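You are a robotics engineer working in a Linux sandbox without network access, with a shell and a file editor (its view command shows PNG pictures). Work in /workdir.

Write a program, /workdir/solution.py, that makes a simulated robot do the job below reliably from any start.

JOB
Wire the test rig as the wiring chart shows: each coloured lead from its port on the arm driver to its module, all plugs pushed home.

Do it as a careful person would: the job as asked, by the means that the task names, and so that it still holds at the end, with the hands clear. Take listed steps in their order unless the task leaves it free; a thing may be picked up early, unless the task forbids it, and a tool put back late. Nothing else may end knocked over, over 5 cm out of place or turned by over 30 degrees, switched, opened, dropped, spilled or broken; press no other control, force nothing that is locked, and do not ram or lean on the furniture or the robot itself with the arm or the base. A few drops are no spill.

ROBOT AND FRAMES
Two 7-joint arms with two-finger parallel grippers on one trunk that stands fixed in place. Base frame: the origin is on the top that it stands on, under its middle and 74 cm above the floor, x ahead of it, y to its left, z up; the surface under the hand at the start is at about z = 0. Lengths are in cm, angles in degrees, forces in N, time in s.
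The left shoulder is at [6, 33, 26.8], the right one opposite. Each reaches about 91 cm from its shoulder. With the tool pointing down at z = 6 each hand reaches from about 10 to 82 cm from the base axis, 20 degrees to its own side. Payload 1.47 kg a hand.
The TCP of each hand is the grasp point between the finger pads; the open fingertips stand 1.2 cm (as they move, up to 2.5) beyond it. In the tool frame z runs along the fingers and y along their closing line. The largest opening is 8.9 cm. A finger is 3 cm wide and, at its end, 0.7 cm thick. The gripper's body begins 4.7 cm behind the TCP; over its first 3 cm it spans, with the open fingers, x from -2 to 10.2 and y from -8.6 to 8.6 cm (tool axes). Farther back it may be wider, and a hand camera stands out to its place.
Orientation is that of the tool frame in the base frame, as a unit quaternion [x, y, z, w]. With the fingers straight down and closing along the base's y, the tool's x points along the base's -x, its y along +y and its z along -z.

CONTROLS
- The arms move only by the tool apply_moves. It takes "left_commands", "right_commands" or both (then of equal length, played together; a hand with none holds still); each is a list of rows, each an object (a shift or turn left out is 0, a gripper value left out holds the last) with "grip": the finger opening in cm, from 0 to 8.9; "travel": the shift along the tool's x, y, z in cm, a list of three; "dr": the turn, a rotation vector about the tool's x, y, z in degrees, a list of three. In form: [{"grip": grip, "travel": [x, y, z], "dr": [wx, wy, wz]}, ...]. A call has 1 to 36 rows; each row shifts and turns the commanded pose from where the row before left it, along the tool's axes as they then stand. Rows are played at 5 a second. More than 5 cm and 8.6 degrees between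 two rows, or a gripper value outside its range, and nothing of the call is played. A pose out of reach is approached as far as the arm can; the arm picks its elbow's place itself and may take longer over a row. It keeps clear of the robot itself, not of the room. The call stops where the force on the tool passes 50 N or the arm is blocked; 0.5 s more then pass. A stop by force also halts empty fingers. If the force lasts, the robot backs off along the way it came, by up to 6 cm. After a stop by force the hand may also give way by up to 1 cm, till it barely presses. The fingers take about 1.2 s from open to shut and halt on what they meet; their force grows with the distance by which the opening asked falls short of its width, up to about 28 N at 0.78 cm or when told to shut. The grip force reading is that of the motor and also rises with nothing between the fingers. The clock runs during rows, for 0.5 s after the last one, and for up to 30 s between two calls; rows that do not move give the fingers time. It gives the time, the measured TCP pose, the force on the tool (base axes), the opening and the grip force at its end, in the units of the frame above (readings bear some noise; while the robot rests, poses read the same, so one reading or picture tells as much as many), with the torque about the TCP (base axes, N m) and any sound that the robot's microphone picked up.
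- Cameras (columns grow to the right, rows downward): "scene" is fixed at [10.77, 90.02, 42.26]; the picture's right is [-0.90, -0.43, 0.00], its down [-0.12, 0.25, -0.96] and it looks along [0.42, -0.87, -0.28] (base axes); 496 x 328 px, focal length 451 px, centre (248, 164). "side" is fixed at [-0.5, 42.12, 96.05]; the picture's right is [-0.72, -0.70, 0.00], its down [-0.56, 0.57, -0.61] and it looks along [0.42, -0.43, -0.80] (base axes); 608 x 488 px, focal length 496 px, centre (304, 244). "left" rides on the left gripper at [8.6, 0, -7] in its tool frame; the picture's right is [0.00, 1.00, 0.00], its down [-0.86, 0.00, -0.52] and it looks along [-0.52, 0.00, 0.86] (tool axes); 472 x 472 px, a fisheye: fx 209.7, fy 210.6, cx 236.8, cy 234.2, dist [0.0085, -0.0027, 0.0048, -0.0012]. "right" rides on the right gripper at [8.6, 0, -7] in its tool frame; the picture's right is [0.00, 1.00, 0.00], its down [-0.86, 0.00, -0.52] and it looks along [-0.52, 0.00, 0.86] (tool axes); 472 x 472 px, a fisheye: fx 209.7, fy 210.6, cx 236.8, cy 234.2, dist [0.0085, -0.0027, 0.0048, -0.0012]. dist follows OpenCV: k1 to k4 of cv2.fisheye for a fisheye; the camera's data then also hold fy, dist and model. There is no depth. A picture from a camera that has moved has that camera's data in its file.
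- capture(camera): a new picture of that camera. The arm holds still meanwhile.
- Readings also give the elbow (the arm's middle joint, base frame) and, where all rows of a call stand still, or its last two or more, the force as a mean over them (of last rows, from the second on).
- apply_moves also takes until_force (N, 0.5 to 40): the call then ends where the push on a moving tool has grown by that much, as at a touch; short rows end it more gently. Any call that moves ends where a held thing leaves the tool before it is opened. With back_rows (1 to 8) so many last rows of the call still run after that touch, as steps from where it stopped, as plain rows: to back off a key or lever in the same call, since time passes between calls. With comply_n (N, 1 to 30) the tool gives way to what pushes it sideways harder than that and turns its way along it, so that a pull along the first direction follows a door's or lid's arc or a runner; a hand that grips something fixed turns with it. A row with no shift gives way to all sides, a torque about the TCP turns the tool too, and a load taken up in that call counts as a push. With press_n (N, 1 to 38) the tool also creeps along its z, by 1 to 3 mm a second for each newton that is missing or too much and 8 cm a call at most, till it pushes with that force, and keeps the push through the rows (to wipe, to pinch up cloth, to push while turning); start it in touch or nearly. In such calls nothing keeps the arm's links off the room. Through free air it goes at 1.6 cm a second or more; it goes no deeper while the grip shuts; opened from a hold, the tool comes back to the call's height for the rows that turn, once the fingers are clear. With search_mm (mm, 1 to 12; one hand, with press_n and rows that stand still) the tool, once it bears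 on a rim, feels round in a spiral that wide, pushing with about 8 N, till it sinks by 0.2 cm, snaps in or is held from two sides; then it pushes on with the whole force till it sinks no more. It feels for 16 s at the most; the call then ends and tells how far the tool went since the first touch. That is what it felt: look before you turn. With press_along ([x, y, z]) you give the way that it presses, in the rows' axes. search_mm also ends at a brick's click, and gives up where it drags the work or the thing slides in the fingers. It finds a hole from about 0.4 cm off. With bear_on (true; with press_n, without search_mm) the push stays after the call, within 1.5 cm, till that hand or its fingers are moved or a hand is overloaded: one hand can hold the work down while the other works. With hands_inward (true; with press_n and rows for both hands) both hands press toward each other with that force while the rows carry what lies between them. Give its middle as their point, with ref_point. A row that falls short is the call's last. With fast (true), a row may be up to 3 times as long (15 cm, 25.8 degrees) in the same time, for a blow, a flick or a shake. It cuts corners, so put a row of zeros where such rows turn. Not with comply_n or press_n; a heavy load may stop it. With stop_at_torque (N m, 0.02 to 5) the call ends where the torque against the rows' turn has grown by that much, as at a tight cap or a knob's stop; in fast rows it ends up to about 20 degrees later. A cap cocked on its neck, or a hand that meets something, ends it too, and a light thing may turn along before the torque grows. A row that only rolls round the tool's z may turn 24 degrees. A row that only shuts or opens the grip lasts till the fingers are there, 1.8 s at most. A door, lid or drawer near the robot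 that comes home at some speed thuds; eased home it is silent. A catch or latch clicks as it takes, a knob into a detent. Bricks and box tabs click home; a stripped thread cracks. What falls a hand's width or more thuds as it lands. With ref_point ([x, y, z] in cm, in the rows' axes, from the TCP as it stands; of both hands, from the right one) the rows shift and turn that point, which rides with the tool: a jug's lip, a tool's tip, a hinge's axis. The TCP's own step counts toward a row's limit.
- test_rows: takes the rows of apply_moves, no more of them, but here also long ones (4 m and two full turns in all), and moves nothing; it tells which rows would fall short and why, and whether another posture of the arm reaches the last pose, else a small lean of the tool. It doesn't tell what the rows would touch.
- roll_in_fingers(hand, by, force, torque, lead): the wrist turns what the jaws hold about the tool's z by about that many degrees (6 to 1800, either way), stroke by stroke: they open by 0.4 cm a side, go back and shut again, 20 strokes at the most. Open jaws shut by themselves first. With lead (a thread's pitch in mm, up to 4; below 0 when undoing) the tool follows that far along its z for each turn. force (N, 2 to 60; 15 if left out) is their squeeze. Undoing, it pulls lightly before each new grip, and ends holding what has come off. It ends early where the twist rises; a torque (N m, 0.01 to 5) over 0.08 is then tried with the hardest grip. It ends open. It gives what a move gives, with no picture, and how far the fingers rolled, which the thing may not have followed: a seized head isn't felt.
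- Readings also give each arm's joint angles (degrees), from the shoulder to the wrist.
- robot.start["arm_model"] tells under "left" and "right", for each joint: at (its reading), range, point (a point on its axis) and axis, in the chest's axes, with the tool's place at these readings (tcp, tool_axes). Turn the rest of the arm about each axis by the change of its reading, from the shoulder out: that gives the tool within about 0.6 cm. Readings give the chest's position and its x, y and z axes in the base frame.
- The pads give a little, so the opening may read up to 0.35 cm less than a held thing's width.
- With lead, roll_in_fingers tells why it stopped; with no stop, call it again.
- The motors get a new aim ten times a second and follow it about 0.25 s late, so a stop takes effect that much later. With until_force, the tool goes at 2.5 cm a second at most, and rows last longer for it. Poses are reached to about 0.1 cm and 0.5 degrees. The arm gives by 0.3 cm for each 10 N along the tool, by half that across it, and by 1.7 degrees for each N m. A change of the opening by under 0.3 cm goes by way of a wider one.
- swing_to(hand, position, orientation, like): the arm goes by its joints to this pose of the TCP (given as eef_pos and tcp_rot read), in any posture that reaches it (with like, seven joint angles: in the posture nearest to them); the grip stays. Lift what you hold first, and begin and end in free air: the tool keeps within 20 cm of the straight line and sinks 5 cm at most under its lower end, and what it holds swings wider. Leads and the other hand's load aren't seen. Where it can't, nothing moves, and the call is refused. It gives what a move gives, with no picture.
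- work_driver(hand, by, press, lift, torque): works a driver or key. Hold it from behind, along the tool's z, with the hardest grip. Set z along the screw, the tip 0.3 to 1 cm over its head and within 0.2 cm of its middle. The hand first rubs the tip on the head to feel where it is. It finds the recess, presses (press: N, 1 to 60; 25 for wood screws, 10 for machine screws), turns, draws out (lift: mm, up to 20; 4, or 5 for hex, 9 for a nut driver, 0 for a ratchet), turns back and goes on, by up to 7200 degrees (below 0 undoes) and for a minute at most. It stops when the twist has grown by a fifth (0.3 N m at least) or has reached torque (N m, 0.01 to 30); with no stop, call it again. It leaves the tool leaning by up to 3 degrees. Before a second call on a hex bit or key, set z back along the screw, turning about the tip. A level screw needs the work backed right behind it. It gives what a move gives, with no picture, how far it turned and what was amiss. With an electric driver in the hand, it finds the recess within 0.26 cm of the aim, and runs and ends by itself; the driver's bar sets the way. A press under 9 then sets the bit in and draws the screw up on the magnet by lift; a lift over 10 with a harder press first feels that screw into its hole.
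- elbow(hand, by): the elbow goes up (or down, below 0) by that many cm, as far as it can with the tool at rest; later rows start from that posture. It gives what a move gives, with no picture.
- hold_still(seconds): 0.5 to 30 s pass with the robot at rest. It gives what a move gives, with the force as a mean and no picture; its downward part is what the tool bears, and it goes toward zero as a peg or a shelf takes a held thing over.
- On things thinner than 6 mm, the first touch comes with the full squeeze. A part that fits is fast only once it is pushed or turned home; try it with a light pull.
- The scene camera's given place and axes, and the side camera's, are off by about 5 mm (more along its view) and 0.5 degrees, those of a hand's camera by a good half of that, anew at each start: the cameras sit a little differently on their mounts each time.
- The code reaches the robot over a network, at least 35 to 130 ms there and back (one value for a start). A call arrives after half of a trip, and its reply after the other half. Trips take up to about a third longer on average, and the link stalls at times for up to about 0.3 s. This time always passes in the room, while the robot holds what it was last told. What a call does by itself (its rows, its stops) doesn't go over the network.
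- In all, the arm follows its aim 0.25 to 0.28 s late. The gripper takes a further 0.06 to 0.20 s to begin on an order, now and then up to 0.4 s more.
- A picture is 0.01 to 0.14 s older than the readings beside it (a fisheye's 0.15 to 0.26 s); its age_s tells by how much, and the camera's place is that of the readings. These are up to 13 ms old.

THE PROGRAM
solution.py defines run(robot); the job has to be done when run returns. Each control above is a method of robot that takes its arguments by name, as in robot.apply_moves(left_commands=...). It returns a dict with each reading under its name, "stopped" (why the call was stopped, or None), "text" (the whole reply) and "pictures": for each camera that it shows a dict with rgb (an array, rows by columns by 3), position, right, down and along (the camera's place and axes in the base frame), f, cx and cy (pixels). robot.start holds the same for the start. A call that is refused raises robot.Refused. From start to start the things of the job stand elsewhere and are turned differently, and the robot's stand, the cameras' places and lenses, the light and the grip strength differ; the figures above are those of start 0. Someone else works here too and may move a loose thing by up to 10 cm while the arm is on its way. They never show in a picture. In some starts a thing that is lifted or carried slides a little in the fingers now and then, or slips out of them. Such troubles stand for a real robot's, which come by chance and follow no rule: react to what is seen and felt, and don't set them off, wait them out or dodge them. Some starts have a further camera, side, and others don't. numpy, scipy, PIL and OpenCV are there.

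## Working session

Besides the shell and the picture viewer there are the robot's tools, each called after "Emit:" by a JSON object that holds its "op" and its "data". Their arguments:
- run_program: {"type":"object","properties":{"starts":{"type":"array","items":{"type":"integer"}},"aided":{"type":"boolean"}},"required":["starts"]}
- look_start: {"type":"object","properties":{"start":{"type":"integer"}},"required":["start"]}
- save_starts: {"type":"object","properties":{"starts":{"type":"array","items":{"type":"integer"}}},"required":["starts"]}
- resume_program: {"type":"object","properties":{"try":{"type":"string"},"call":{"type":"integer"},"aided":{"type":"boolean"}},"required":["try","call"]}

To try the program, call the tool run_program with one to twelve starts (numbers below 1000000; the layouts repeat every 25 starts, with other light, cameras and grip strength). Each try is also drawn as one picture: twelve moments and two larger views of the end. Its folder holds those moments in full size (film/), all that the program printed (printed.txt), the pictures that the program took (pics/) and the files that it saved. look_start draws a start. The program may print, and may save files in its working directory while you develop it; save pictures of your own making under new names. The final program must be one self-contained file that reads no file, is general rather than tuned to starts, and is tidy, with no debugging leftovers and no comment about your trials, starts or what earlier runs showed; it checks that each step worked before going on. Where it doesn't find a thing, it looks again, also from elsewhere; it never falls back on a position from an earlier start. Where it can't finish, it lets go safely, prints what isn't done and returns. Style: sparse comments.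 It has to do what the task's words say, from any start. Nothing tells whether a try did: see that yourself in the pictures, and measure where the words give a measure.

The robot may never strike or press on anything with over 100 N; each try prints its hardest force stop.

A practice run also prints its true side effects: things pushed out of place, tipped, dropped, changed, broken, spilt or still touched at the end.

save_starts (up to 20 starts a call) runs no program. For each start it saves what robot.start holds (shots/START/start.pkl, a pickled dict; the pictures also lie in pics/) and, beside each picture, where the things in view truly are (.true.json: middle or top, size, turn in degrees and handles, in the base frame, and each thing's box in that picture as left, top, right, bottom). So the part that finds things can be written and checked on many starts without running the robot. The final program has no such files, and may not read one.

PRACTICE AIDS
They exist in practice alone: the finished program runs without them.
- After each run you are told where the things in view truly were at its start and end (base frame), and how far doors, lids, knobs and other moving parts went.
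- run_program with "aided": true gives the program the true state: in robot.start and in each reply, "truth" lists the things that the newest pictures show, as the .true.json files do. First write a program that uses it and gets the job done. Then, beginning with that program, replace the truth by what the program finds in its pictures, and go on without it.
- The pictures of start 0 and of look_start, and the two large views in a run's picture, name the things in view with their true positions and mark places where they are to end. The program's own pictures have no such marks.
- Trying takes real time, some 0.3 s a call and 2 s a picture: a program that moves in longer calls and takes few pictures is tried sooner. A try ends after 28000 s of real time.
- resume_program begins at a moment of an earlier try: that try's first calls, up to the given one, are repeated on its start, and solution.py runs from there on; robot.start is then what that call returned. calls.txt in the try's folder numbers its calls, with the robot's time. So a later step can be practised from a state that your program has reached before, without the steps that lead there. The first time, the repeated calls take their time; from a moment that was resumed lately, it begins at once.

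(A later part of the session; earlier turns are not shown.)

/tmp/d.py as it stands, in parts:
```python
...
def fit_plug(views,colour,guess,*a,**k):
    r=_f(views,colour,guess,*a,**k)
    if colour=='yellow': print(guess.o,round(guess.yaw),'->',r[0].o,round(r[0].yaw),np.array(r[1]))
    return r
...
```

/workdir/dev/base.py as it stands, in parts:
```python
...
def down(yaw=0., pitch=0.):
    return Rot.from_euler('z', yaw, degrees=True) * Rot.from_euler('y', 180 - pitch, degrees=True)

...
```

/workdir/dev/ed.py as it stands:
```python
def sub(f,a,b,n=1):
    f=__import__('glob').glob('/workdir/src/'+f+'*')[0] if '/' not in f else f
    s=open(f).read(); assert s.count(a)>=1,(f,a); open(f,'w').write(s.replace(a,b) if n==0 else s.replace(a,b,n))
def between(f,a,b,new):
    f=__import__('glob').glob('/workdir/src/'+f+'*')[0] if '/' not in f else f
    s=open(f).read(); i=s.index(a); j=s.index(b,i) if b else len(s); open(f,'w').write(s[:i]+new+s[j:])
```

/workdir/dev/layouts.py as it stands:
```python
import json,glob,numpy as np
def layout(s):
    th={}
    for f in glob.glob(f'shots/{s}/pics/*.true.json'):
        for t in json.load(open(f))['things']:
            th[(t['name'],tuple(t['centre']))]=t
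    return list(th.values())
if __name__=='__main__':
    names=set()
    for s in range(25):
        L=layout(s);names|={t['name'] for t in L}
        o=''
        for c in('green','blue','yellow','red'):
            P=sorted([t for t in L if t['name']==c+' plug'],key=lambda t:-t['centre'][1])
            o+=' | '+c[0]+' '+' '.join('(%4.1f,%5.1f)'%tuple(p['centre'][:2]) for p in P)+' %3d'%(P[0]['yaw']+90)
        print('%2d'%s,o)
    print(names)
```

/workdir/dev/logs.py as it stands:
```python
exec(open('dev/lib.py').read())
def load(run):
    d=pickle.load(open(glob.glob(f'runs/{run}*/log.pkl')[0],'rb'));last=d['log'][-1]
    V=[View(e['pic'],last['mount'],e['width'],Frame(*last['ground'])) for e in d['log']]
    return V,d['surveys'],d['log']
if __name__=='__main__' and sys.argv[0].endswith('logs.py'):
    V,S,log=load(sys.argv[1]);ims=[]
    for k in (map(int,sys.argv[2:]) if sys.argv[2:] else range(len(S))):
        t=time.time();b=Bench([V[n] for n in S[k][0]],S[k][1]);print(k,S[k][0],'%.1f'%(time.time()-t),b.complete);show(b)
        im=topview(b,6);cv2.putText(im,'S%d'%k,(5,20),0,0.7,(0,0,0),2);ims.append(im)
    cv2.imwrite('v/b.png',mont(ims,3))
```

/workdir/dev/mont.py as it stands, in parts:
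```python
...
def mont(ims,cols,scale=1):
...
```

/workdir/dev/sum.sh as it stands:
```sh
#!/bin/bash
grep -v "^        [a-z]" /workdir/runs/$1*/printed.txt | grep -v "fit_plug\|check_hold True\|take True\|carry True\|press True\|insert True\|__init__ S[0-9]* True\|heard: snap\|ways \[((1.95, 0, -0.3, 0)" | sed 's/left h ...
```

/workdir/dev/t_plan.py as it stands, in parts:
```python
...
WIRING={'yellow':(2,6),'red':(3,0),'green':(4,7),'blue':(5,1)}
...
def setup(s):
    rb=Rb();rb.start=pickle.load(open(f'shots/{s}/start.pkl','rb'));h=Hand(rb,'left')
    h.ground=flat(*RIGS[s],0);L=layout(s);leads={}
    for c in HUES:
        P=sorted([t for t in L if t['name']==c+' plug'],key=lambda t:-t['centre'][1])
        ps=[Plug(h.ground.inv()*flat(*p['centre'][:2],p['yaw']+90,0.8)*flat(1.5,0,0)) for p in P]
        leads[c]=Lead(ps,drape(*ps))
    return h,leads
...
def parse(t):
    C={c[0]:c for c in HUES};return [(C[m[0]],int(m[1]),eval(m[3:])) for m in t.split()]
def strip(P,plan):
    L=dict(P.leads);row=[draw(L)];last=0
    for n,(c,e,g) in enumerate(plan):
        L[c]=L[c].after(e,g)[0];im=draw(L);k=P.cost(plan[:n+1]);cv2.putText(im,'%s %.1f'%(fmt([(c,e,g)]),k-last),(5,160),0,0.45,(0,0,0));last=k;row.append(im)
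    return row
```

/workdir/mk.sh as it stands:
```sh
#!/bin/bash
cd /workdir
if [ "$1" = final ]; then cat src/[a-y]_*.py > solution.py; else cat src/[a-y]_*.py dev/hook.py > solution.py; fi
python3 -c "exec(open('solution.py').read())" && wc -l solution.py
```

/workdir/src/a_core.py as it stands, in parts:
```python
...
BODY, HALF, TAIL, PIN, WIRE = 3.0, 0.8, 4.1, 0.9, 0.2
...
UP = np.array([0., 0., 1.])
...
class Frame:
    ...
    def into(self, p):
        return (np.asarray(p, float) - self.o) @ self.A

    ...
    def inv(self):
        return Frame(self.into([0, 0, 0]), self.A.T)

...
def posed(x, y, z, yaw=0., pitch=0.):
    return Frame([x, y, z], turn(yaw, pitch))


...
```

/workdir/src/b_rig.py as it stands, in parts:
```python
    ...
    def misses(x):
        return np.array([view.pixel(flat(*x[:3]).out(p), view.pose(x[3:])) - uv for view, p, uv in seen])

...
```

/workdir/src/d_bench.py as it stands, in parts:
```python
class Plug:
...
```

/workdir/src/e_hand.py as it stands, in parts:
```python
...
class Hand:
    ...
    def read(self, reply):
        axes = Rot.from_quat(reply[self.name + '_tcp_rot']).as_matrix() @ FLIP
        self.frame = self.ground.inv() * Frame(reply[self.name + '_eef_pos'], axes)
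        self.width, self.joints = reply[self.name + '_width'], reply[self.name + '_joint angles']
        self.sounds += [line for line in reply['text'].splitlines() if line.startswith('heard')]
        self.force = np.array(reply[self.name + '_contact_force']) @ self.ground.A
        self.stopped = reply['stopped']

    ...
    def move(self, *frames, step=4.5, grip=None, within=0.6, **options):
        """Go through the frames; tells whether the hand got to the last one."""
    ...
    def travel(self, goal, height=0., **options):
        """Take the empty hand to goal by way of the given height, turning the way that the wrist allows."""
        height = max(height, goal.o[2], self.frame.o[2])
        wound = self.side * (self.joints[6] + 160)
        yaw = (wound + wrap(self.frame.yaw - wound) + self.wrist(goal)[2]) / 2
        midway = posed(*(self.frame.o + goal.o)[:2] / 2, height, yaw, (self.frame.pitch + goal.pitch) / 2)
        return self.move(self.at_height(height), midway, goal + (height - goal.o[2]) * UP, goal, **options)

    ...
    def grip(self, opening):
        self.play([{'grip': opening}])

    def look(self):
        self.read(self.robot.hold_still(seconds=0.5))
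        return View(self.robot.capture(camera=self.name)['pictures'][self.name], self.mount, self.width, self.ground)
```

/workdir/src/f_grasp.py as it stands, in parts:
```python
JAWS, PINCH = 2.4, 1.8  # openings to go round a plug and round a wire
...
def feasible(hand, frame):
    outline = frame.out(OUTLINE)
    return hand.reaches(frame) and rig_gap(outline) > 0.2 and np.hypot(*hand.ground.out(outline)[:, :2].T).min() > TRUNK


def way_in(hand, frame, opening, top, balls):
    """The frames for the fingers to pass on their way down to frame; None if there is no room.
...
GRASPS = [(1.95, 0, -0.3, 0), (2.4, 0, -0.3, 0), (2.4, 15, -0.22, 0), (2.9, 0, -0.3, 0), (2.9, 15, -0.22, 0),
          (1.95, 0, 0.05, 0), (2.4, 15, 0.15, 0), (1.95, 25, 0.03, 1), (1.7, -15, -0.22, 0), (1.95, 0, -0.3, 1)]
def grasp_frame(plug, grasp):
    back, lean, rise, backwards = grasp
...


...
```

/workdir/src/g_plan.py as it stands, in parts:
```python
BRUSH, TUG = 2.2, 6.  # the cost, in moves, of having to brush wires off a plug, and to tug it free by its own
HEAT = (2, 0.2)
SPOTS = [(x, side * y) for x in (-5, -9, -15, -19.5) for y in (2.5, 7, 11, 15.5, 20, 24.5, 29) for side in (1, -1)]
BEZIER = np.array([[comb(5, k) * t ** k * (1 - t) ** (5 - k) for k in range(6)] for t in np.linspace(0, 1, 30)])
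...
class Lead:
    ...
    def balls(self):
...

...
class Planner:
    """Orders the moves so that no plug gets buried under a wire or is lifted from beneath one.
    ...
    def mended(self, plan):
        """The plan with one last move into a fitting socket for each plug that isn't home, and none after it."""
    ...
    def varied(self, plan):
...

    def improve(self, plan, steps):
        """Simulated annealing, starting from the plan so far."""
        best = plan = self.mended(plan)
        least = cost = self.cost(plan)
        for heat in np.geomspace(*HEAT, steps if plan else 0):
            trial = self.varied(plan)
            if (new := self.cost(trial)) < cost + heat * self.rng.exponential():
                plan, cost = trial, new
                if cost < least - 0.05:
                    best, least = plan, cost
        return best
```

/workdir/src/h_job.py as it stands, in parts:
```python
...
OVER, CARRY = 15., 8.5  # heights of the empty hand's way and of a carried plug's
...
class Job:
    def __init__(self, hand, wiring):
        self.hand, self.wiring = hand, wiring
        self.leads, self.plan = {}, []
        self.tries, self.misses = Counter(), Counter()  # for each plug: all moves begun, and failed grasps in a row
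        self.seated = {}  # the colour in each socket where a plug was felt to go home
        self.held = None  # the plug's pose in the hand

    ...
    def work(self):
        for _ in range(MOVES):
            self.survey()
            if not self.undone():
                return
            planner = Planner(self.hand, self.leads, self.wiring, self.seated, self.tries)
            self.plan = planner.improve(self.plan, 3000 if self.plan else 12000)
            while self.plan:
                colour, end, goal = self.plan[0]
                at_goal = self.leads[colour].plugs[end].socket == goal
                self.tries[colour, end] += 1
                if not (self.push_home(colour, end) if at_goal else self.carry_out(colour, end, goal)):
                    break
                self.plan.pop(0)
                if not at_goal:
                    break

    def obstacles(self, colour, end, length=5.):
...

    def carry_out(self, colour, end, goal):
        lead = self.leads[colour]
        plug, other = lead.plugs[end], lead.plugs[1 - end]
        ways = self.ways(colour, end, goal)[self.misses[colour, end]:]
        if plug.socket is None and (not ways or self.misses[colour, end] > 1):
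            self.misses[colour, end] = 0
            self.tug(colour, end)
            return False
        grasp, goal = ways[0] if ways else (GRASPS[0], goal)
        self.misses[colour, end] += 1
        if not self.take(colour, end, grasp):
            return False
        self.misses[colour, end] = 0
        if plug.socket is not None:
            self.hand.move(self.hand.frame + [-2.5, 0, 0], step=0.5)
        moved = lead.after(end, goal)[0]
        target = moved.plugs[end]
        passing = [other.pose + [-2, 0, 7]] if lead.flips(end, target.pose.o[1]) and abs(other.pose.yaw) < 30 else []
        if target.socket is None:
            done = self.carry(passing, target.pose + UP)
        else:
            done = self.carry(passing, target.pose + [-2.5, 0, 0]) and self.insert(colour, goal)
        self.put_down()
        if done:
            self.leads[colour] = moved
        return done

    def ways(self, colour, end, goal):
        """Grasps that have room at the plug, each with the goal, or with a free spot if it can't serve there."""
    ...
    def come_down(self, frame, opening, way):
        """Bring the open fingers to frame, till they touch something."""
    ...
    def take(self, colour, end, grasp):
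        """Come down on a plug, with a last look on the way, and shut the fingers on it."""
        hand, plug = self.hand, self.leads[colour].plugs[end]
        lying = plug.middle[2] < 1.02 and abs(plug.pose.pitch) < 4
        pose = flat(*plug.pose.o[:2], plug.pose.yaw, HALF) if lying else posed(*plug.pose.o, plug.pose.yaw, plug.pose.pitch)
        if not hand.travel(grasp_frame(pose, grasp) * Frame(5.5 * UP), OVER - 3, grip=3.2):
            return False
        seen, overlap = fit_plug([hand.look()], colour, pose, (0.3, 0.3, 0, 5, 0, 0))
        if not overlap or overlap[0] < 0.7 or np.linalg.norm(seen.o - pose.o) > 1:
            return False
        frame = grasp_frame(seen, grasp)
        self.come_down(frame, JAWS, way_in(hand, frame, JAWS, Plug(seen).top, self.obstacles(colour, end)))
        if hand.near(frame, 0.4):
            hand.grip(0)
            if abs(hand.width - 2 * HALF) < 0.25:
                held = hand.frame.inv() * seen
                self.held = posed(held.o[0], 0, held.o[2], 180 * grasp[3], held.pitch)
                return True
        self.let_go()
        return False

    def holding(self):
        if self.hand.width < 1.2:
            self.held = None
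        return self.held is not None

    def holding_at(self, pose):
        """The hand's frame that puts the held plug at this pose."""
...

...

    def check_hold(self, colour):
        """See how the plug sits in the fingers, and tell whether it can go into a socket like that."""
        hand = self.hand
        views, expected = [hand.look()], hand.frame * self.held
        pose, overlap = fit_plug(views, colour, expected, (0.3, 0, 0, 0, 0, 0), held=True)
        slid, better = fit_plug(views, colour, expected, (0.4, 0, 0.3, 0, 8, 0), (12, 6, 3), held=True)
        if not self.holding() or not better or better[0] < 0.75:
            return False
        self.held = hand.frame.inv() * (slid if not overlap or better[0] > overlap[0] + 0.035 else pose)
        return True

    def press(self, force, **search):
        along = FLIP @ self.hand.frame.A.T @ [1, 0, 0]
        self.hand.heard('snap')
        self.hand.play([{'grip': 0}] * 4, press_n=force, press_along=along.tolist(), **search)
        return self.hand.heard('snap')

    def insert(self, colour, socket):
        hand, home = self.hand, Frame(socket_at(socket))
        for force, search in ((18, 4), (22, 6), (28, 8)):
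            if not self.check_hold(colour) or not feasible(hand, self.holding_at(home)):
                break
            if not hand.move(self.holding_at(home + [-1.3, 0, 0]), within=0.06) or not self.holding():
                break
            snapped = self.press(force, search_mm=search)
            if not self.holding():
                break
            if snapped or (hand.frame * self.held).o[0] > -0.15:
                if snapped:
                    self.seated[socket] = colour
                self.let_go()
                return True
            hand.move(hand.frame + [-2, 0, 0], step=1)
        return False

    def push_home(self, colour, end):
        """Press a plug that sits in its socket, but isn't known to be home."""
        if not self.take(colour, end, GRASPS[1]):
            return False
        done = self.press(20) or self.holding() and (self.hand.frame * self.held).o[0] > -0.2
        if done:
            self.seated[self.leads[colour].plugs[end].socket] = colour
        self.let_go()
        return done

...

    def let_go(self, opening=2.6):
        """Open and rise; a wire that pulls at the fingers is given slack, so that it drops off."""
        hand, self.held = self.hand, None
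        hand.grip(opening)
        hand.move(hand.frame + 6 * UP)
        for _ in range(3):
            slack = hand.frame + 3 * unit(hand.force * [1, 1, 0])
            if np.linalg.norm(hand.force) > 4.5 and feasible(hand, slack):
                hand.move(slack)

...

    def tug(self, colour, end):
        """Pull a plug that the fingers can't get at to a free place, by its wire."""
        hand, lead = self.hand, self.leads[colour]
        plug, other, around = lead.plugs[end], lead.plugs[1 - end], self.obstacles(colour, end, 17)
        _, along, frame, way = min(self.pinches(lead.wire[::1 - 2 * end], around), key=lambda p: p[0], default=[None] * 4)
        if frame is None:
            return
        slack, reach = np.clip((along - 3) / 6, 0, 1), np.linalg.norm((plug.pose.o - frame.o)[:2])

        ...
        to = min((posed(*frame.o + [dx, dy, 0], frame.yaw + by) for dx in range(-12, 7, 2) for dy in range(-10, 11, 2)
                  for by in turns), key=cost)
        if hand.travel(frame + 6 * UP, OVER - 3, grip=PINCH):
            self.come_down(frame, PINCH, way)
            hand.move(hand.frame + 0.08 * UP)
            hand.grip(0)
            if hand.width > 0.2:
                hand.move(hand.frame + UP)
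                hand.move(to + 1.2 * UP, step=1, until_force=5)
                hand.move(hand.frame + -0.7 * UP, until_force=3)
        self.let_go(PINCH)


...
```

```bash
cd /workdir; cat > /tmp/q.py <<'E'
exec(open('dev/t_plan.py').read())
ims=[]
for s,p in ((0,'y1>6 b0>(-19.5,7) y0>2 g1>(-5,-11) g0>4 r0>3 r1>0 g1>7 b0>1 b1>5'),(8,'g0>(-19.5,15.5) g1>(-19.5,-11) y1>6 y0>2 g0>4 b1>5 b0>1 r0>3 r1>0 g1>7'),(13,'g1>(-19.5,-11) y1>6 b1>5 b0>1 y0>2 g0>4 r0>3 r1>0 g1>7')):
    h,leads=setup(s);P=Planner(h,leads,WIRING,set(),Counter());row=strip(P,parse(p));ims+=(row[1:]+[row[0]*0]*15)[:10]
cv2.imwrite('v/p.png',mont(ims,5))
E
python3 /tmp/q.py
```

```text
(no output)
```

View /workdir/v/p.png

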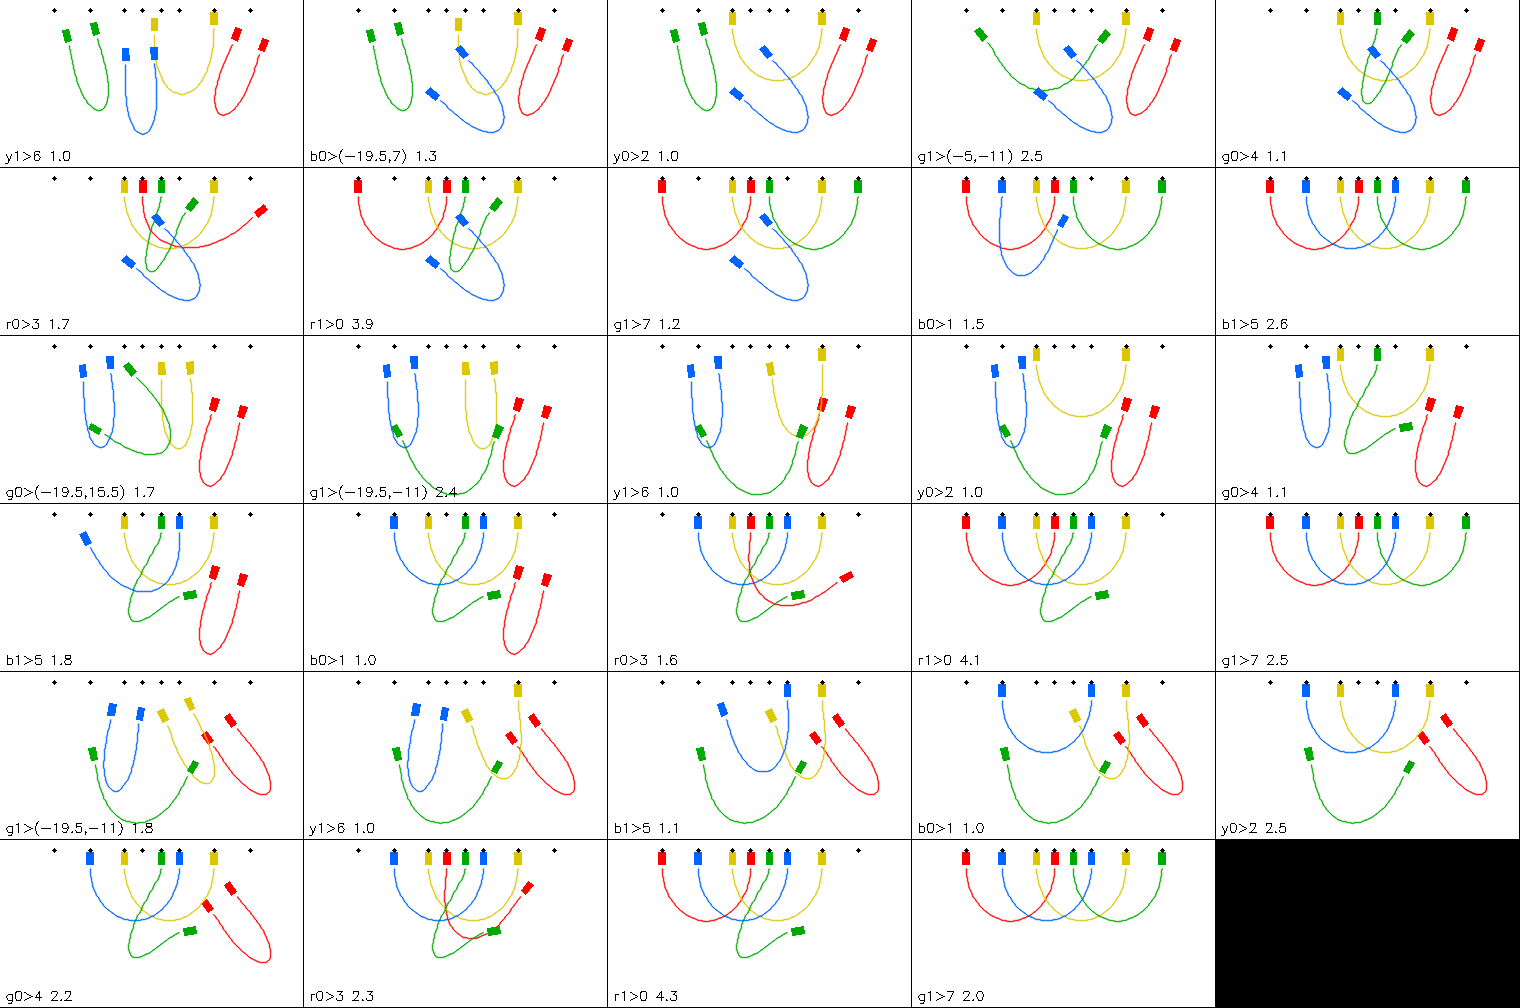

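```bash
cd /workdir; python3 - <<'E'
exec(open('dev/ed.py').read())
sub('g','HEAT = (2, 0.2)\n','')
between('g','    def improve',None,'''    def improve(self, plan, rounds):
        """Simulated annealing, starting from the plan so far."""
        best = plan = self.mended(plan)
        least = cost = self.cost(plan)
        for heat in np.tile(np.geomspace(2, 0.3, 150 * len(plan) ** 2), rounds):
            trial = self.varied(plan)
            if (new := self.cost(trial)) < cost + heat * self.rng.exponential():
                plan, cost = trial, new
                if cost < least - 0.05:
                    best, least = plan, cost
        return best
''')
sub('h','planner.improve(self.plan, 3000 if self.plan else 12000)','planner.improve(self.plan, 1 if self.plan else 6)')
sub('h',"        self.tries, self.misses = Counter(), Counter()  # for each plug: all moves begun, and failed grasps in a row\n","        self.tries, self.misses, self.tugs = Counter(), Counter(), Counter()  # for each plug\n")
between('h','        ways = self.ways(colour, end, goal)[','        moved = lead.after','''        ways = self.ways(colour, end, goal)
        if plug.socket is None and (not ways or self.misses[colour, end] >= 1):
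            self.tug(colour, end, min(5 + 3 * self.tugs[colour, end], 14))
            self.misses[colour, end] = 0
            self.tugs[colour, end] += 1
            return False
        grasp, goal = ways[self.tugs[colour, end] // 2 % len(ways)] if ways else (GRASPS[0], goal)
        if not self.take(colour, end, grasp):
            return False
        self.back_out(plug, self.obstacles(colour, end))
''')
sub('h',"""> 1:
            return False
        frame = grasp_frame(seen""","""> 1:
            return False
        frame = grasp_frame(seen""")
between('h','''        if not hand.travel(grasp_frame(pose''','''    def holding(self''','''        self.misses[colour, end] += 0.5
        if not hand.travel(grasp_frame(pose, grasp) * Frame(5.5 * UP), OVER - 3, grip=3.2):
            return False
        seen, overlap = fit_plug([hand.look()], colour, pose, (0.3, 0.3, 0, 5, 0, 0))
        if not overlap or overlap[0] < 0.7 or np.linalg.norm(seen.o - pose.o) > 1:
            return False
        self.misses[colour, end] += 0.5
        frame = grasp_frame(seen, grasp)
        self.come_down(frame, JAWS, way_in(hand, frame, JAWS, Plug(seen).top, self.obstacles(colour, end)))
        if hand.near(frame, 0.4):
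            hand.grip(0)
            if abs(hand.width - 2 * HALF) < 0.25:
                held = hand.frame.inv() * seen
                self.held = posed(held.o[0], 0, held.o[2], 180 * grasp[3], held.pitch)
                self.misses[colour, end] = 0
                return True
        self.let_go()
        return False

    def back_out(self, plug, balls):
        """Draw the held plug out of its socket, or from under what lies over its front."""
        near = plug.pose.into(balls[balls[:, 2] > 0.55, :3])
        clear = self.hand.frame + -3 * plug.pose.A[:, 0] + 0.3 * UP * (plug.socket is None)
        if (plug.socket is not None or (abs(near[:, :2] + [0.7, 0]) < [2.8, 2.2]).all(1).any()) and feasible(self.hand, clear):
            self.hand.move(clear, step=0.7)

''')
between('h','    def check_hold','    def press','''    def check_hold(self, colour):
        """See whether the plug still sits well in the fingers, and how far along."""
        hand = self.hand
        pose, overlap = fit_plug([hand.look()], colour, hand.frame * self.held, (0.3, 0, 0, 0, 0, 0), (9, 6, 3), held=True)
        if not self.holding() or not overlap or overlap[0] < 0.65:
            return False
        shift = (hand.frame * self.held).into(pose.o)[0]
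        # From the camera a plug that slid back looks like one that slid down.
        self.held = self.held * Frame([shift, 0, 0] if shift > -0.3 else [shift / 2, 0, shift / 2])
        return True

''')
between('h','        for force, search in ((18','    def push_home','''        for force, search in ((18, 4), (24, 8)):
            if not self.check_hold(colour) or not feasible(hand, self.holding_at(home)):
                break
            if not hand.move(self.holding_at(home + [-1.3, 0, 0]), within=0.06) or not self.holding():
                break
            if self.press(force, search_mm=search):
                self.seated[socket] = colour
            elif not self.holding():
                break
            elif not self.check_hold(colour) or (hand.frame * self.held).o[0] < -0.35:
                hand.move(hand.frame + [-2, 0, 0], step=1)
                continue
            self.let_go()
            return True
        return False

''')
sub('h','def let_go(self, opening=2.6)','def let_go(self, opening=JAWS)')
sub('h','def tug(self, colour, end):','def tug(self, colour, end, force):')
sub('h','step=1, until_force=5)','step=1, until_force=force)')
E
sed -n '/def carry_out/,/def ways/p' src/h_job.py; ./mk.sh
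```

```text
    def carry_out(self, colour, end, goal):
        lead = self.leads[colour]
        plug, other = lead.plugs[end], lead.plugs[1 - end]
        ways = self.ways(colour, end, goal)
        if plug.socket is None and (not ways or self.misses[colour, end] >= 1):
            self.tug(colour, end, min(5 + 3 * self.tugs[colour, end], 14))
            self.misses[colour, end] = 0
            self.tugs[colour, end] += 1
            return False
        grasp, goal = ways[self.tugs[colour, end] // 2 % len(ways)] if ways else (GRASPS[0], goal)
        if not self.take(colour, end, grasp):
            return False
        self.back_out(plug, self.obstacles(colour, end))
        moved = lead.after(end, goal)[0]
        target = moved.plugs[end]
        passing = [other.pose + [-2, 0, 7]] if lead.flips(end, target.pose.o[1]) and abs(other.pose.yaw) < 30 else []
        if target.socket is None:
            done = self.carry(passing, target.pose + UP)
        else:
            done = self.carry(passing, target.pose + [-2.5, 0, 0]) and self.insert(colour, goal)
        self.put_down()
        if done:
            self.leads[colour] = moved
        return done

    def ways(self, colour, end, goal):
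1423 solution.py
```

Emit:
{"op": "run_program", "data": {"starts": [113,122], "aided": true}}

```text
start 113: the program ran to its end; ended at 705 s after 428 calls; force stops 0; side effects: none; picture: runs/014_start113/film.png
truly, at the start (base frame, cm): yellow lead middle [20.1, -3.1, 0.3]; yellow plug middle [29.6, 4.3, 0.8], turned -66.0 degrees; yellow plug middle [32.5, -2.3, 0.8], turned -66.0 degrees; red lead middle [16.9, -16.9, 0.3]; red plug middle [24.0, -6.9, 0.8], turned -53.0 degrees; red plug middle [28.4, -12.7, 0.8], turned -53.0 degrees; green lead middle [10.0, 15.2, 0.4]; green plug middle [20.0, 21.7, 0.8], turned -78.0 degrees; green plug middle [22.5, 14.8, 0.8], turned -74.0 degrees; blue lead middle [19.0, 15.3, 0.3]; blue plug middle [31.0, 17.0, 0.8], turned -98.0 degrees; blue plug middle [30.1, 9.9, 0.8], turned -99.0 degrees; folded red t-shirt middle [19.0, 53.8, 3.1], turned -89.0 degrees
truly, at the end (base frame, cm): yellow lead middle [25.8, 3.8, 1.7]; yellow plug middle [35.9, 13.9, 4.1], turned -90.0 degrees; yellow plug middle [35.7, -8.4, 3.9], turned -92.0 degrees; red lead middle [27.1, 20.6, 3.7]; red plug middle [36.0, 9.3, 4.0], turned -91.0 degrees; red plug middle [35.9, 31.5, 4.1], turned -90.0 degrees; green lead middle [26.9, -6.3, 3.1]; green plug middle [35.9, -17.5, 4.1], turned -91.0 degrees; green plug middle [35.9, 4.7, 4.0], turned -90.0 degrees; blue lead middle [25.7, 11.3, 1.9]; blue plug middle [35.9, 22.5, 4.0], turned -90.0 degrees; blue plug middle [36.0, 0.1, 4.0], turned -91.0 degrees; leaflet middle [50.9, -62.0, 15.4], turned -90.0 degrees; clamp plate middle [33.0, -37.0, 2.3], turned -90.0 degrees; relay middle [25.0, -44.0, 2.4], turned -90.0 degrees; vacuum pump middle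 [25.0, -37.8, 3.8], turned -90.0 degrees
97 7.15 y-56 p0.5) [ 175.  -73.  -92.  116.  -76.   81. -126.] [0.3, -0.5, 0.9] 1.58
 739/624.0 move SHORT want (-10.47 -19.16 3.03 y-57 p0.1) got (-10.12 -18.97 7.15 y-56 p0.5) [ 175.  -73.  -92.  116.  -76.   81. -126.]
 741/626.0 carry_out ===== ('green', 1, 7) False
 744/630.9 straighten [ 175.  -69.  -85.  114.  -69.   85. -128.] [  32.  -18.    1.  128.    0.   70. -147.]
 765/647.1 __init__ S12 True
        red   0 (0.03 24.50 4.00 y0 p0.0) q0.90 | 3 (0.08 2.30 4.00 y0 p0.0) q0.87 L=34.4
        yellow2 (0.07 6.90 4.00 y0 p0.0) q0.91 | 6 (-0.25 -15.50 4.00 y0 p0.0) q0.82 L=38.3
        green 4 (0.06 -2.30 4.00 y0 p0.0) q0.86 | None (-7.32 -18.93 0.83 y-63 p-1.9) q0.87 L=21.5
        blue  1 (0.04 15.50 4.00 y0 p0.0) q0.90 | 5 (0.05 -6.90 4.00 y0 p0.0) q0.84 L=38.4
 765/647.1 improve 4.8 (4.8) g1>7
 765/647.1 ways [((1.95, 0, -0.3, 0), 7), ((2.4, 0, -0.3, 0), 7)]
 773/656.8 fit_plug   #77 (-7.32 -18.94 0.80 y-63 p0.0) d=(0.01 -0.01 0.00 y0 p0.0)[0.94]
 782/667.5 take True hand (-8.28 -17.13 2.93 y-62 p-0.0) [  32   26   30  123  -22   36 -165] w=1.59 plug (-7.32 -18.94 0.80 y-62 p0.0)
 795/673.2 carry True hand (-4.44 -24.40 6.26 y0 p0.1) [  41   34   24  102  -18   48 -107] w=1.59 plug (-2.38 -24.40 4.13 y0 p0.1)
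 798/674.4 fit_plug   #78 (-2.38 -24.33 4.08 y0 p0.0) d=(0.02 0.00 0.00 y0 p-0.0)[0.9]
 798/674.4 check_hold True hand (-4.45 -24.33 6.21 y0 p0.0) [  41   34   24  103  -18   48 -107] w=1.59 plug (-2.38 -24.33 4.08 y0 p0.0)
 807/680.1       # left ['the left tool went since the first touch: [0.71, -0.06, 0.09]', 'heard: snap', 'stopped in row 4 (left hand): it sank and bears again, or is held from two sides; cp is now the measured one'] (-1.94 -24.52 6.26 y-0 p-2.5) [  40.   38.   24.   95.  -16.   54. -110.] [-0.1, 0.5, 0.3] 1.59
 807/680.1 press 1 hand (-1.94 -24.52 6.26 y-0 p-2.5) [  40   38   24   95  -16   54 -110] w=1.59 plug (0.04 -24.45 4.04 y-0 p-2.5)
 810/682.9 insert True hand (-1.78 -24.45 12.42 y-0 p-2.4) [  37   32   27   94  -14   58 -113] w=2.42 
 810/682.9 carry_out ===== ('green', 1, 7) True
 830/698.5 __init__ S13 True
        red   0 (0.03 24.50 4.00 y0 p0.0) q0.91 | 3 (0.09 2.30 4.00 y0 p0.0) q0.86 L=34.4
        yellow2 (0.08 6.90 4.00 y0 p0.0) q0.89 | 6 (-0.24 -15.50 4.00 y0 p0.0) q0.81 L=38.2
        green 7 (0.01 -24.50 4.00 y0 p0.0) q0.88 | 4 (0.07 -2.30 4.00 y0 p0.0) q0.86 L=36.6
        blue  1 (0.04 15.50 4.00 y0 p0.0) q0.90 | 5 (0.11 -6.90 4.00 y0 p0.0) q0.85 L=38.4
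All leads are plugged in as the chart shows.

start 122: the program ran to its end; ended at 551 s after 331 calls; force stops 0; side effects: none; picture: runs/014_start122/film.png
truly, at the start (base frame, cm): yellow lead middle [32.2, 10.7, 0.4]; yellow plug middle [43.3, 16.2, 0.8], turned -86.0 degrees; yellow plug middle [43.8, 9.0, 0.8], turned -86.0 degrees; red lead middle [23.5, -2.1, 0.3]; red plug middle [34.1, 4.0, 0.8], turned -77.0 degrees; red plug middle [35.7, -3.0, 0.8], turned -77.0 degrees; green lead middle [23.0, 40.6, 0.3]; green plug middle [35.2, 41.3, 0.8], turned -104.0 degrees; green plug middle [33.5, 34.3, 0.8], turned -104.0 degrees; blue lead middle [24.3, 9.8, 0.3]; blue plug middle [34.4, 16.8, 0.8], turned -72.0 degrees; blue plug middle [36.5, 9.9, 0.8], turned -72.0 degrees; folded red t-shirt middle [29.0, 63.8, 3.1], turned -89.0 degrees; folded red t-shirt middle [29.3, 64.2, 1.0], turned -91.0 degrees; rubber pad middle [35.0, -20.8, 1.4], turned -90.0 degrees; clamp plate middle [43.0, -27.0, 2.3], turned -90.0 degrees
truly, at the end (base frame, cm): yellow lead middle [36.7, 15.7, 2.4]; yellow plug middle [45.8, 24.0, 4.0], turned -93.0 degrees; yellow plug middle [45.9, 1.5, 4.0], turned -91.0 degrees; red lead middle [35.6, 30.4, 2.3]; red plug middle [46.0, 41.5, 4.1], turned -90.0 degrees; red plug middle [45.9, 19.3, 4.1], turned -90.0 degrees; green lead middle [36.7, 3.7, 3.0]; green plug middle [46.0, -7.5, 4.1], turned -90.0 degrees; green plug middle [46.0, 14.7, 4.0], turned -90.0 degrees; blue lead middle [35.8, 20.5, 2.1]; blue plug middle [46.0, 32.5, 4.0], turned -90.0 degrees; blue plug middle [45.9, 10.2, 4.0], turned -92.0 degrees; relay middle [35.0, -34.0, 2.4], turned -90.0 degrees; pump chassis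 middle [31.0, -52.0, 4.1], turned -90.0 degrees; leaflet middle [60.9, -52.0, 15.4], turned -90.0 degrees; thumb nut middle [26.7, -33.2, 1.5], turned -90.0 degrees
1.6
 603/481.5 press 1 hand (-1.85 -24.48 6.12 y-0 p-1.8) [  32   33   16  101  -11   50 -127] w=1.60 plug (0.02 -24.42 4.03 y-0 p-1.7)
 606/483.5 insert True hand (-1.95 -24.53 12.00 y-0 p-2.2) [  30   27   18  100   -8   56 -129] w=2.39 
 606/483.5 carry_out ===== ('green', 1, 7) True
 623/498.6 __init__ S9 True
        red   3 (0.06 2.30 4.00 y0 p0.0) q0.88 | None (-18.41 10.84 0.80 y72 p0.8) q0.88 L=38.0
        yellow6 (0.02 -15.50 4.00 y0 p0.0) q0.92 | 2 (-0.06 6.90 4.00 y0 p0.0) q0.82 L=38.1
        green 7 (0.06 -24.50 4.00 y0 p0.0) q0.92 | 4 (0.07 -2.30 4.00 y0 p0.0) q0.90 L=37.4
        blue  1 (0.10 15.50 4.00 y0 p0.0) q0.93 | 5 (0.06 -6.90 4.00 y0 p0.0) q0.86 L=38.5
 623/498.6 improve 2.0 (2.0) r1>0
 623/498.6 ways [((1.95, 0, -0.3, 0), 0), ((2.4, 0, -0.3, 0), 0)]
 630/506.9 fit_plug   #64 (-18.41 10.93 0.80 y72 p0.0) d=(0.08 0.03 0.00 y0 p0.0)[0.96]
 633/511.6 take True hand (-19.01 8.95 2.99 y72 p-0.0) [  6 -19  16 176  14  24 -99] w=1.58 plug (-18.37 10.92 0.80 y72 p-0.0)
 641/516.0 carry True hand (-4.49 24.40 6.31 y-0 p0.3) [  80  -13  -95  147  -24   34 -175] w=1.58 plug (-2.41 24.38 4.13 y-0 p0.4)
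 644/517.1 fit_plug   #65 (-2.46 24.39 4.11 y-0 p0.3) d=(0.01 0.00 0.00 y-0 p-0.0)[0.89]
 644/517.1 check_hold True hand (-4.54 24.41 6.29 y-0 p0.2) [  80  -13  -95  147  -24   34 -175] w=1.58 plug (-2.46 24.39 4.11 y-0 p0.3)
 656/523.9       # left ['the left tool went since the first touch: [0.66, -0.03, 0.07]', 'heard: snap', 'stopped in row 4 (left hand): it sank and bears again, or is held from two sides; cp is now the measured one'] (-1.93 24.55 6.25 y-0 p-2.5) [  96.  -20. -108.  139.  -32.   42. -168.] [-1.8, 1.6, 0.2] 1.58
 656/523.9 press 1 hand (-1.93 24.55 6.25 y-0 p-2.5) [  96  -20 -108  139  -32   42 -168] w=1.58 plug (0.04 24.58 3.97 y-0 p-2.5)
 659/526.1 insert True hand (-1.96 24.69 12.19 y-0 p-2.5) [  76  -27  -86  136  -34   55 -166] w=2.40 
 659/526.1 carry_out ===== ('red', 1, 0) True
 661/529.4 straighten [  76.  -27.  -86.  136.  -34.   55. -166.] [  32.  -18.    1.  129.    0.   69. -147.]
 681/545.2 __init__ S10 True
        red   3 (0.06 2.30 4.00 y0 p0.0) q0.87 | 0 (0.03 24.50 4.00 y0 p0.0) q0.85 L=38.1
        yellow6 (0.02 -15.50 4.00 y0 p0.0) q0.90 | 2 (-0.06 6.90 4.00 y0 p0.0) q0.82 L=38.0
        green 7 (0.07 -24.50 4.00 y0 p0.0) q0.91 | 4 (0.09 -2.30 4.00 y0 p0.0) q0.90 L=37.3
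        blue  1 (0.09 15.50 4.00 y0 p0.0) q0.94 | 5 (0.07 -6.90 4.00 y0 p0.0) q0.85 L=42.9
All leads are plugged in as the chart shows.
```

```bash
cd /workdir; for r in 014_start113 014_start122; do dev/sum.sh $r 200 | grep -v "press 1\|straighten\|find_rig\|read_chart" | awk '!/improve/ || !(c++%4)'; done; grep -h "yellow[0-9N]" runs/014_start113/printed.txt | cut -c1-120;  grep -h "first touch" runs/014_start113/printed.txt | cut -c1-260
```

```text
  31/ 33.1 adjust (37.54 6.95 0.00 y-0 p0.0) 16 [-0.03  0.09 -0.58 -0.37  0.04  0.24]
  77/ 56.4 improve 24.4 (1.0) y1>6 b0>5 b1>1 y0>2 g0>4 r0>3 r1>0 g1>7
 112/105.9 carry_out ===== ('yellow', 1, 6) True
 164/154.3 carry_out ===== ('blue', 0, 5) True
 208/194.6 carry_out ===== ('green', 0, (-19.5, 2.5)) True
 267/244.2 carry_out ===== ('blue', 1, 1) True
 293/263.7 improve 17.8 (3.9) y0>2 r0>3 r1>0 g0>4 g1>7
 331/297.8 carry_out ===== ('yellow', 0, 2) True
 390/344.4 carry_out ===== ('red', 0, 3) True
 453/390.6 carry_out ===== ('red', 1, 0) True
 511/437.0 carry_out ===== ('green', 0, 4) True
 531/452.4 improve 6.6 (6.6) g1>7
 531/452.4 ways [((2.4, 0, -0.3, 0), 7), ((2.4, 15, -0.22, 0), 7)]
 570/479.5       # left ['OOR: row 18 (row 18: joint 1 at its end (1 is at the shoulder); short by 2.0 '] (-5.91 -19.46 11.30 y-0 p0.2) [176. -67. -91. 108. -69.  82. -78.] [0.1, -0.1, -0.1] 1.59
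 571/480.4       # left ['OOR: row 1'] (-5.92 -19.43 11.27 y-0 p0.2) [176. -66. -92. 109. -67.  81. -78.] [0.9, 1.3, 0.6] 1.59
 572/481.2       # left ['OOR: row 1 (row 1: joint 1 at its end (1 is at the shoulder); short by 2.6 cm'] (-5.91 -19.43 11.28 y-0 p0.2) [176. -66. -92. 109. -67.  81. -78.] [0.5, -0.9, -0.8] 1.59
 573/482.2       # left ['OOR: row 1'] (-5.91 -19.43 11.28 y-0 p0.2) [176. -66. -92. 109. -67.  81. -78.] [-0.3, 0.2, -1.4] 1.59
 574/483.0       # left ['OOR: row 1 (row 1: joint 1 at its end (1 is at the shoulder); short by 2.5 cm'] (-5.82 -19.49 11.28 y0 p0.2) [175. -66. -92. 109. -68.  80. -78.] [0.0, 0.3, -0.9] 1.59
 574/483.0 move SHORT want (-6.38 -24.50 10.79 y0 p0.3) got (-5.82 -19.49 11.28 y0 p0.2) [175. -66. -92. 109. -68.  80. -78.]
 574/483.0 carry False hand (-5.82 -19.49 11.28 y0 p0.2) [175 -66 -92 109 -68  80 -78] w=1.59 plug (-3.44 -19.49 8.99 y0 p-0.1)
 576/484.8       # left ['OOR: row 1 (row 1: joint 1 at its end (1 is at the shoulder); short by 0.7 cm'] (-7.18 -19.47 11.22 y0 p0.2) [176. -64. -93. 110. -66.  79. -76.] [-0.9, -0.6, -0.1] 1.59
 576/485.8       # left ['OOR: row 1'] (-7.18 -19.47 11.22 y0 p0.2) [176. -64. -93. 110. -66.  79. -76.] [-0.2, -0.3, -0.1] 1.59
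 579/487.6       # left ['OOR: row 5 (row 5: joint 1 at its end (1 is at the shoulder); short by 0.7 cm'] (-7.14 -19.33 8.89 y1 p0.2) [175. -75. -89. 111. -76.  85. -73.] [0.7, -0.6, 0.4] 1.59
 580/488.6       # left ['OOR: row 1'] (-7.12 -19.36 8.89 y1 p0.2) [175. -70. -92. 112. -72.  80. -74.] [-0.1, -0.7, -0.6] 1.59
 581/489.4       # left ['OOR: row 1 (row 1: joint 1 at its end (1 is at the shoulder); short by 0.3 cm'] (-7.03 -19.37 8.69 y1 p0.2) [175. -71. -92. 111. -74.  81. -74.] [1.0, 0.4, -0.4] 1.59
 581/489.4 move SHORT want (-7.38 -19.49 3.14 y0 p0.3) got (-7.03 -19.37 8.69 y1 p0.2) [175. -71. -92. 111. -74.  81. -74.]
 584/491.7 carry_out ===== ('green', 1, 7) False
 606/512.8 ways [((2.4, 15, -0.22, 0), 7), ((2.9, 0, -0.3, 0), 7)]
 624/530.6       # left ["stop5: FORCE"] (-7.22 -14.99 4.11 y-39 p15.0) [  31.   17.   26.  137.  -42.   17. -125.] [-2.2, 0.2, 2.4] 2.42
 627/532.6 take False hand (-7.10 -14.80 10.06 y-39 p15.1) [  24    7   36  138  -24   24 -139] w=2.41 
 627/532.6 carry_out ===== ('green', 1, 7) False
 647/551.9 ways [((2.4, 15, -0.22, 0), 7), ((2.9, 0, -0.3, 0), 7)]
 689/580.5 tug None hand (-15.63 -17.15 9.68 y-6 p-0.0) [  63   10    7  129   -2   42 -115] w=1.78 
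 689/580.5 carry_out ===== ('green', 1, 7) False
 724/613.4       # left ['OOR: row 7 (row 7: joint 1 at its end (1 is at the shoulder); short by 0.6 cm'] (-10.90 -18.98 10.78 y-61 p0.3) [ 175.  -63.  -92.  116.  -66.   77. -133.] [0.2, -0.3, 0.1] 1
 726/614.3       # left ['OOR: row 1'] (-10.92 -18.98 10.76 y-61 p0.3) [ 175.  -62.  -92.  116.  -65.   76. -134.] [0.8, 0.1, -0.7] 1.58
 727/615.2       # left ['OOR: row 1 (row 1: joint 1 at its end (1 is at the shoulder); short by 0.6 cm'] (-10.52 -19.18 10.75 y-58 p0.3) [ 175.  -67.  -90.  115.  -69.   80. -129.] [0.0, 0.0, -0.6] 1
 728/616.2       # left ['OOR: row 1'] (-10.51 -19.13 10.76 y-58 p0.3) [ 175.  -62.  -92.  115.  -66.   76. -131.] [0.1, 1.2, 0.4] 1.58
 730/617.2       # left ['OOR: row 1 (row 1: joint 1 at its end (1 is at the shoulder); short by 0.7 cm'] (-10.46 -19.15 10.75 y-57 p0.3) [ 175.  -65.  -91.  115.  -67.   78. -129.] [-1.1, -0.2, -1.4]
 730/617.2 move SHORT want (-5.95 -24.50 10.68 y0 p0.1) got (-10.46 -19.15 10.75 y-57 p0.3) [ 175.  -65.  -91.  115.  -67.   78. -129.]
 730/617.2 carry False hand (-10.46 -19.15 10.75 y-57 p0.3) [ 175  -65  -91  115  -67   78 -129] w=1.58 plug (-9.40 -20.79 8.58 y-57 p0.2)
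 732/619.1       # left ['OOR: row 2 (row 2: joint 1 at its end (1 is at the shoulder); short by 0.5 cm'] (-10.39 -19.06 9.97 y-57 p0.6) [ 175.  -70.  -90.  115.  -72.   82. -128.] [-0.6, -0.8, -0.7] 
 734/620.2       # left ['OOR: row 1'] (-10.38 -19.05 10.02 y-57 p0.6) [ 175.  -64.  -92.  116.  -68.   77. -129.] [0.5, -0.2, -0.2] 1.58
 736/621.7       # left ['OOR: row 4 (row 4: joint 1 at its end (1 is at the shoulder); short by 0.6 cm'] (-10.21 -19.01 8.33 y-56 p0.5) [ 176.  -69.  -92.  116.  -72.   79. -127.] [-0.2, 0.6, 0.3] 1.
 737/622.6       # left ['OOR: row 1'] (-10.19 -18.98 8.33 y-56 p0.5) [ 176.  -68.  -93.  116.  -72.   78. -128.] [-0.6, 0.2, -0.6] 1.58
 739/624.0       # left ['OOR: row 3 (row 3: joint 1 at its end (1 is at the shoulder); short by 0.6 cm'] (-10.12 -18.97 7.15 y-56 p0.5) [ 175.  -73.  -92.  116.  -76.   81. -126.] [0.3, -0.5, 0.9] 1.
 739/624.0 move SHORT want (-10.47 -19.16 3.03 y-57 p0.1) got (-10.12 -18.97 7.15 y-56 p0.5) [ 175.  -73.  -92.  116.  -76.   81. -126.]
 741/626.0 carry_out ===== ('green', 1, 7) False
 765/647.1 improve 4.8 (4.8) g1>7
 810/682.9 carry_out ===== ('green', 1, 7) True
All leads are plugged in as the chart shows.
  39/ 46.0 adjust (47.42 16.91 0.00 y-0 p0.0) 17 [ 0.1   0.22 -0.8  -0.34 -0.02  0.05]
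 102/ 68.1 improve 17.1 (1.4) r1>(-19.5,7) y0>6 y1>2 b0>5 b1>1 r0>3 g0>4 g1>7 r1>0
 130/115.3 carry_out ===== ('red', 1, (-19.5, 7)) True
 183/161.5 carry_out ===== ('yellow', 0, 6) True
 238/205.5 carry_out ===== ('yellow', 1, 2) True
 296/250.0 carry_out ===== ('blue', 0, 5) True
 318/264.8 improve 14.2 (4.7) b1>1 r0>3 g0>4 g1>7 r1>0
 347/290.4       # left ['heard: pop'] (-6.08 15.43 10.56 y0 p0.0) [  15.  -11.  -14.  150.   -4.   40. -176.] [-0.5, -1.6, -0.3] 1.6
 364/300.4 carry_out ===== ('blue', 1, 1) True
 437/354.4 carry_out ===== ('yellow', 0, 6) True
 496/397.2 carry_out ===== ('red', 0, 3) True
 550/438.2 carry_out ===== ('green', 0, 4) True
 572/456.2 improve 6.5 (4.0) g1>7 r1>0
 606/483.5 carry_out ===== ('green', 1, 7) True
 659/526.1 carry_out ===== ('red', 1, 0) True
All leads are plugged in as the chart shows.
        yellowNone (-6.57 -2.18 0.87 y24 p1.0) q0.89 | None (-3.69 -8.82 0.86 y24 p1.5) q0.86 L=37.5
        yellow6 (0.04 -15.50 4.00 y0 p0.0) q0.89 | None (-6.55 -2.18 0.84 y25 p1.0) q0.89 L=37.9
        yellow6 (0.04 -15.50 4.00 y0 p0.0) q0.89 | None (-6.56 -2.18 0.83 y25 p0.9) q0.89 L=37.9
        yellow6 (-0.00 -15.50 4.00 y0 p0.0) q0.90 | None (-6.59 -2.17 0.91 y25 p1.0) q0.89 L=37.9
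        yellow6 (0.02 -15.50 4.00 y0 p0.0) q0.89 | None (-6.56 -2.18 0.86 y25 p1.1) q0.89 L=37.9
        yellow6 (0.01 -15.50 4.00 y0 p0.0) q0.90 | 2 (0.07 6.90 4.00 y0 p0.0) q0.88 L=37.9
        yellow6 (0.01 -15.50 4.00 y0 p0.0) q0.90 | 2 (0.05 6.90 4.00 y0 p0.0) q0.87 L=38.1
        yellow6 (0.04 -15.50 4.00 y0 p0.0) q0.90 | 2 (0.07 6.90 4.00 y0 p0.0) q0.89 L=38.1
        yellow6 (0.02 -15.50 4.00 y0 p0.0) q0.90 | 2 (0.06 6.90 4.00 y0 p0.0) q0.88 L=38.2
        yellow6 (0.01 -15.50 4.00 y0 p0.0) q0.90 | 2 (0.07 6.90 4.00 y0 p0.0) q0.88 L=38.1
        yellow2 (0.08 6.90 4.00 y0 p0.0) q0.88 | 6 (-0.22 -15.50 4.00 y0 p0.0) q0.86 L=46.0
        yellow2 (0.07 6.90 4.00 y0 p0.0) q0.89 | 6 (-0.25 -15.50 4.00 y0 p0.0) q0.83 L=38.3
        yellow2 (0.07 6.90 4.00 y0 p0.0) q0.91 | 6 (-0.25 -15.50 4.00 y0 p0.0) q0.82 L=38.3
        yellow2 (0.08 6.90 4.00 y0 p0.0) q0.89 | 6 (-0.24 -15.50 4.00 y0 p0.0) q0.81 L=38.2
 110/103.9       # left ['the left tool went since the first touch: [0.68, -0.02, 0.05]', 'heard: snap', 'stopped in row 4 (left hand): it sank and bears again, or is held from two sides; cp is now the measured one'] (-1.69 -15.47 6.07 y-0 p-1.7) [  34.   24. 
 162/152.3       # left ['the left tool went since the first touch: [0.71, -0.02, 0.07]', 'heard: snap', 'stopped in row 4 (left hand): it sank and bears again, or is held from two sides; cp is now the measured one'] (-1.90 -6.87 6.38 y-0 p-2.3) [  22.   13.  
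 266/242.2       # left ['the left tool went since the first touch: [0.72, 0.0, 0.09]', 'heard: snap', 'stopped in row 4 (left hand): it sank and bears again, or is held from two sides; cp is now the measured one'] (-1.83 15.55 6.24 y-0 p-2.8) [  48.  -10.  -3
 330/295.8       # left ['the left tool went since the first touch: [0.68, 0.03, 0.1]', 'heard: snap', 'stopped in row 4 (left hand): it sank and bears again, or is held from two sides; cp is now the measured one'] (-1.94 6.96 6.26 y-0 p-2.7) [  46.   -2.  -14
 387/342.1       # left ['the left tool went since the first touch: [0.7, 0.04, 0.07]', 'heard: snap', 'stopped in row 4 (left hand): it sank and bears again, or is held from two sides; cp is now the measured one'] (-1.91 2.36 6.10 y-0 p-2.2) [  54.    2.  -16
 451/388.5       # left ['the left tool went since the first touch: [0.69, 0.01, 0.09]', 'heard: snap', 'stopped in row 4 (left hand): it sank and bears again, or is held from two sides; cp is now the measured one'] (-1.91 24.58 6.33 y-0 p-2.6) [  22.  -13.  -
 509/434.8       # left ['the left tool went since the first touch: [0.71, 0.0, 0.1]', 'heard: snap', 'stopped in row 4 (left hand): it sank and bears again, or is held from two sides; cp is now the measured one'] (-1.80 -2.24 6.20 y-0 p-2.9) [  55.    7.  -12
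 807/680.1       # left ['the left tool went since the first touch: [0.71, -0.06, 0.09]', 'heard: snap', 'stopped in row 4 (left hand): it sank and bears again, or is held from two sides; cp is now the measured one'] (-1.94 -24.52 6.26 y-0 p-2.5) [  40.   38. 
```

```bash
cd /workdir; grep -h "take True" runs/01[234]*/printed.txt | sed 's/.*hand//; s/w=.*//' | awk '{print}' | paste - - | column -t -s$'\t' | cut -c1-170; python3 dev/logs.py 014_start113 > /tmp/l.txt; cp v/b.png v/b1.png;  python3 dev/logs.py 014_start122 > /tmp/l.txt; python3 -c "
import cv2
for f in ('b','b1'):
    im=cv2.imread('v/%s.png'%f);cv2.imwrite('v/%s.png'%f,cv2.resize(im,None,fx=0.85,fy=0.85,interpolation=cv2.INTER_AREA))"
```

```text
bash: column: command not found
```

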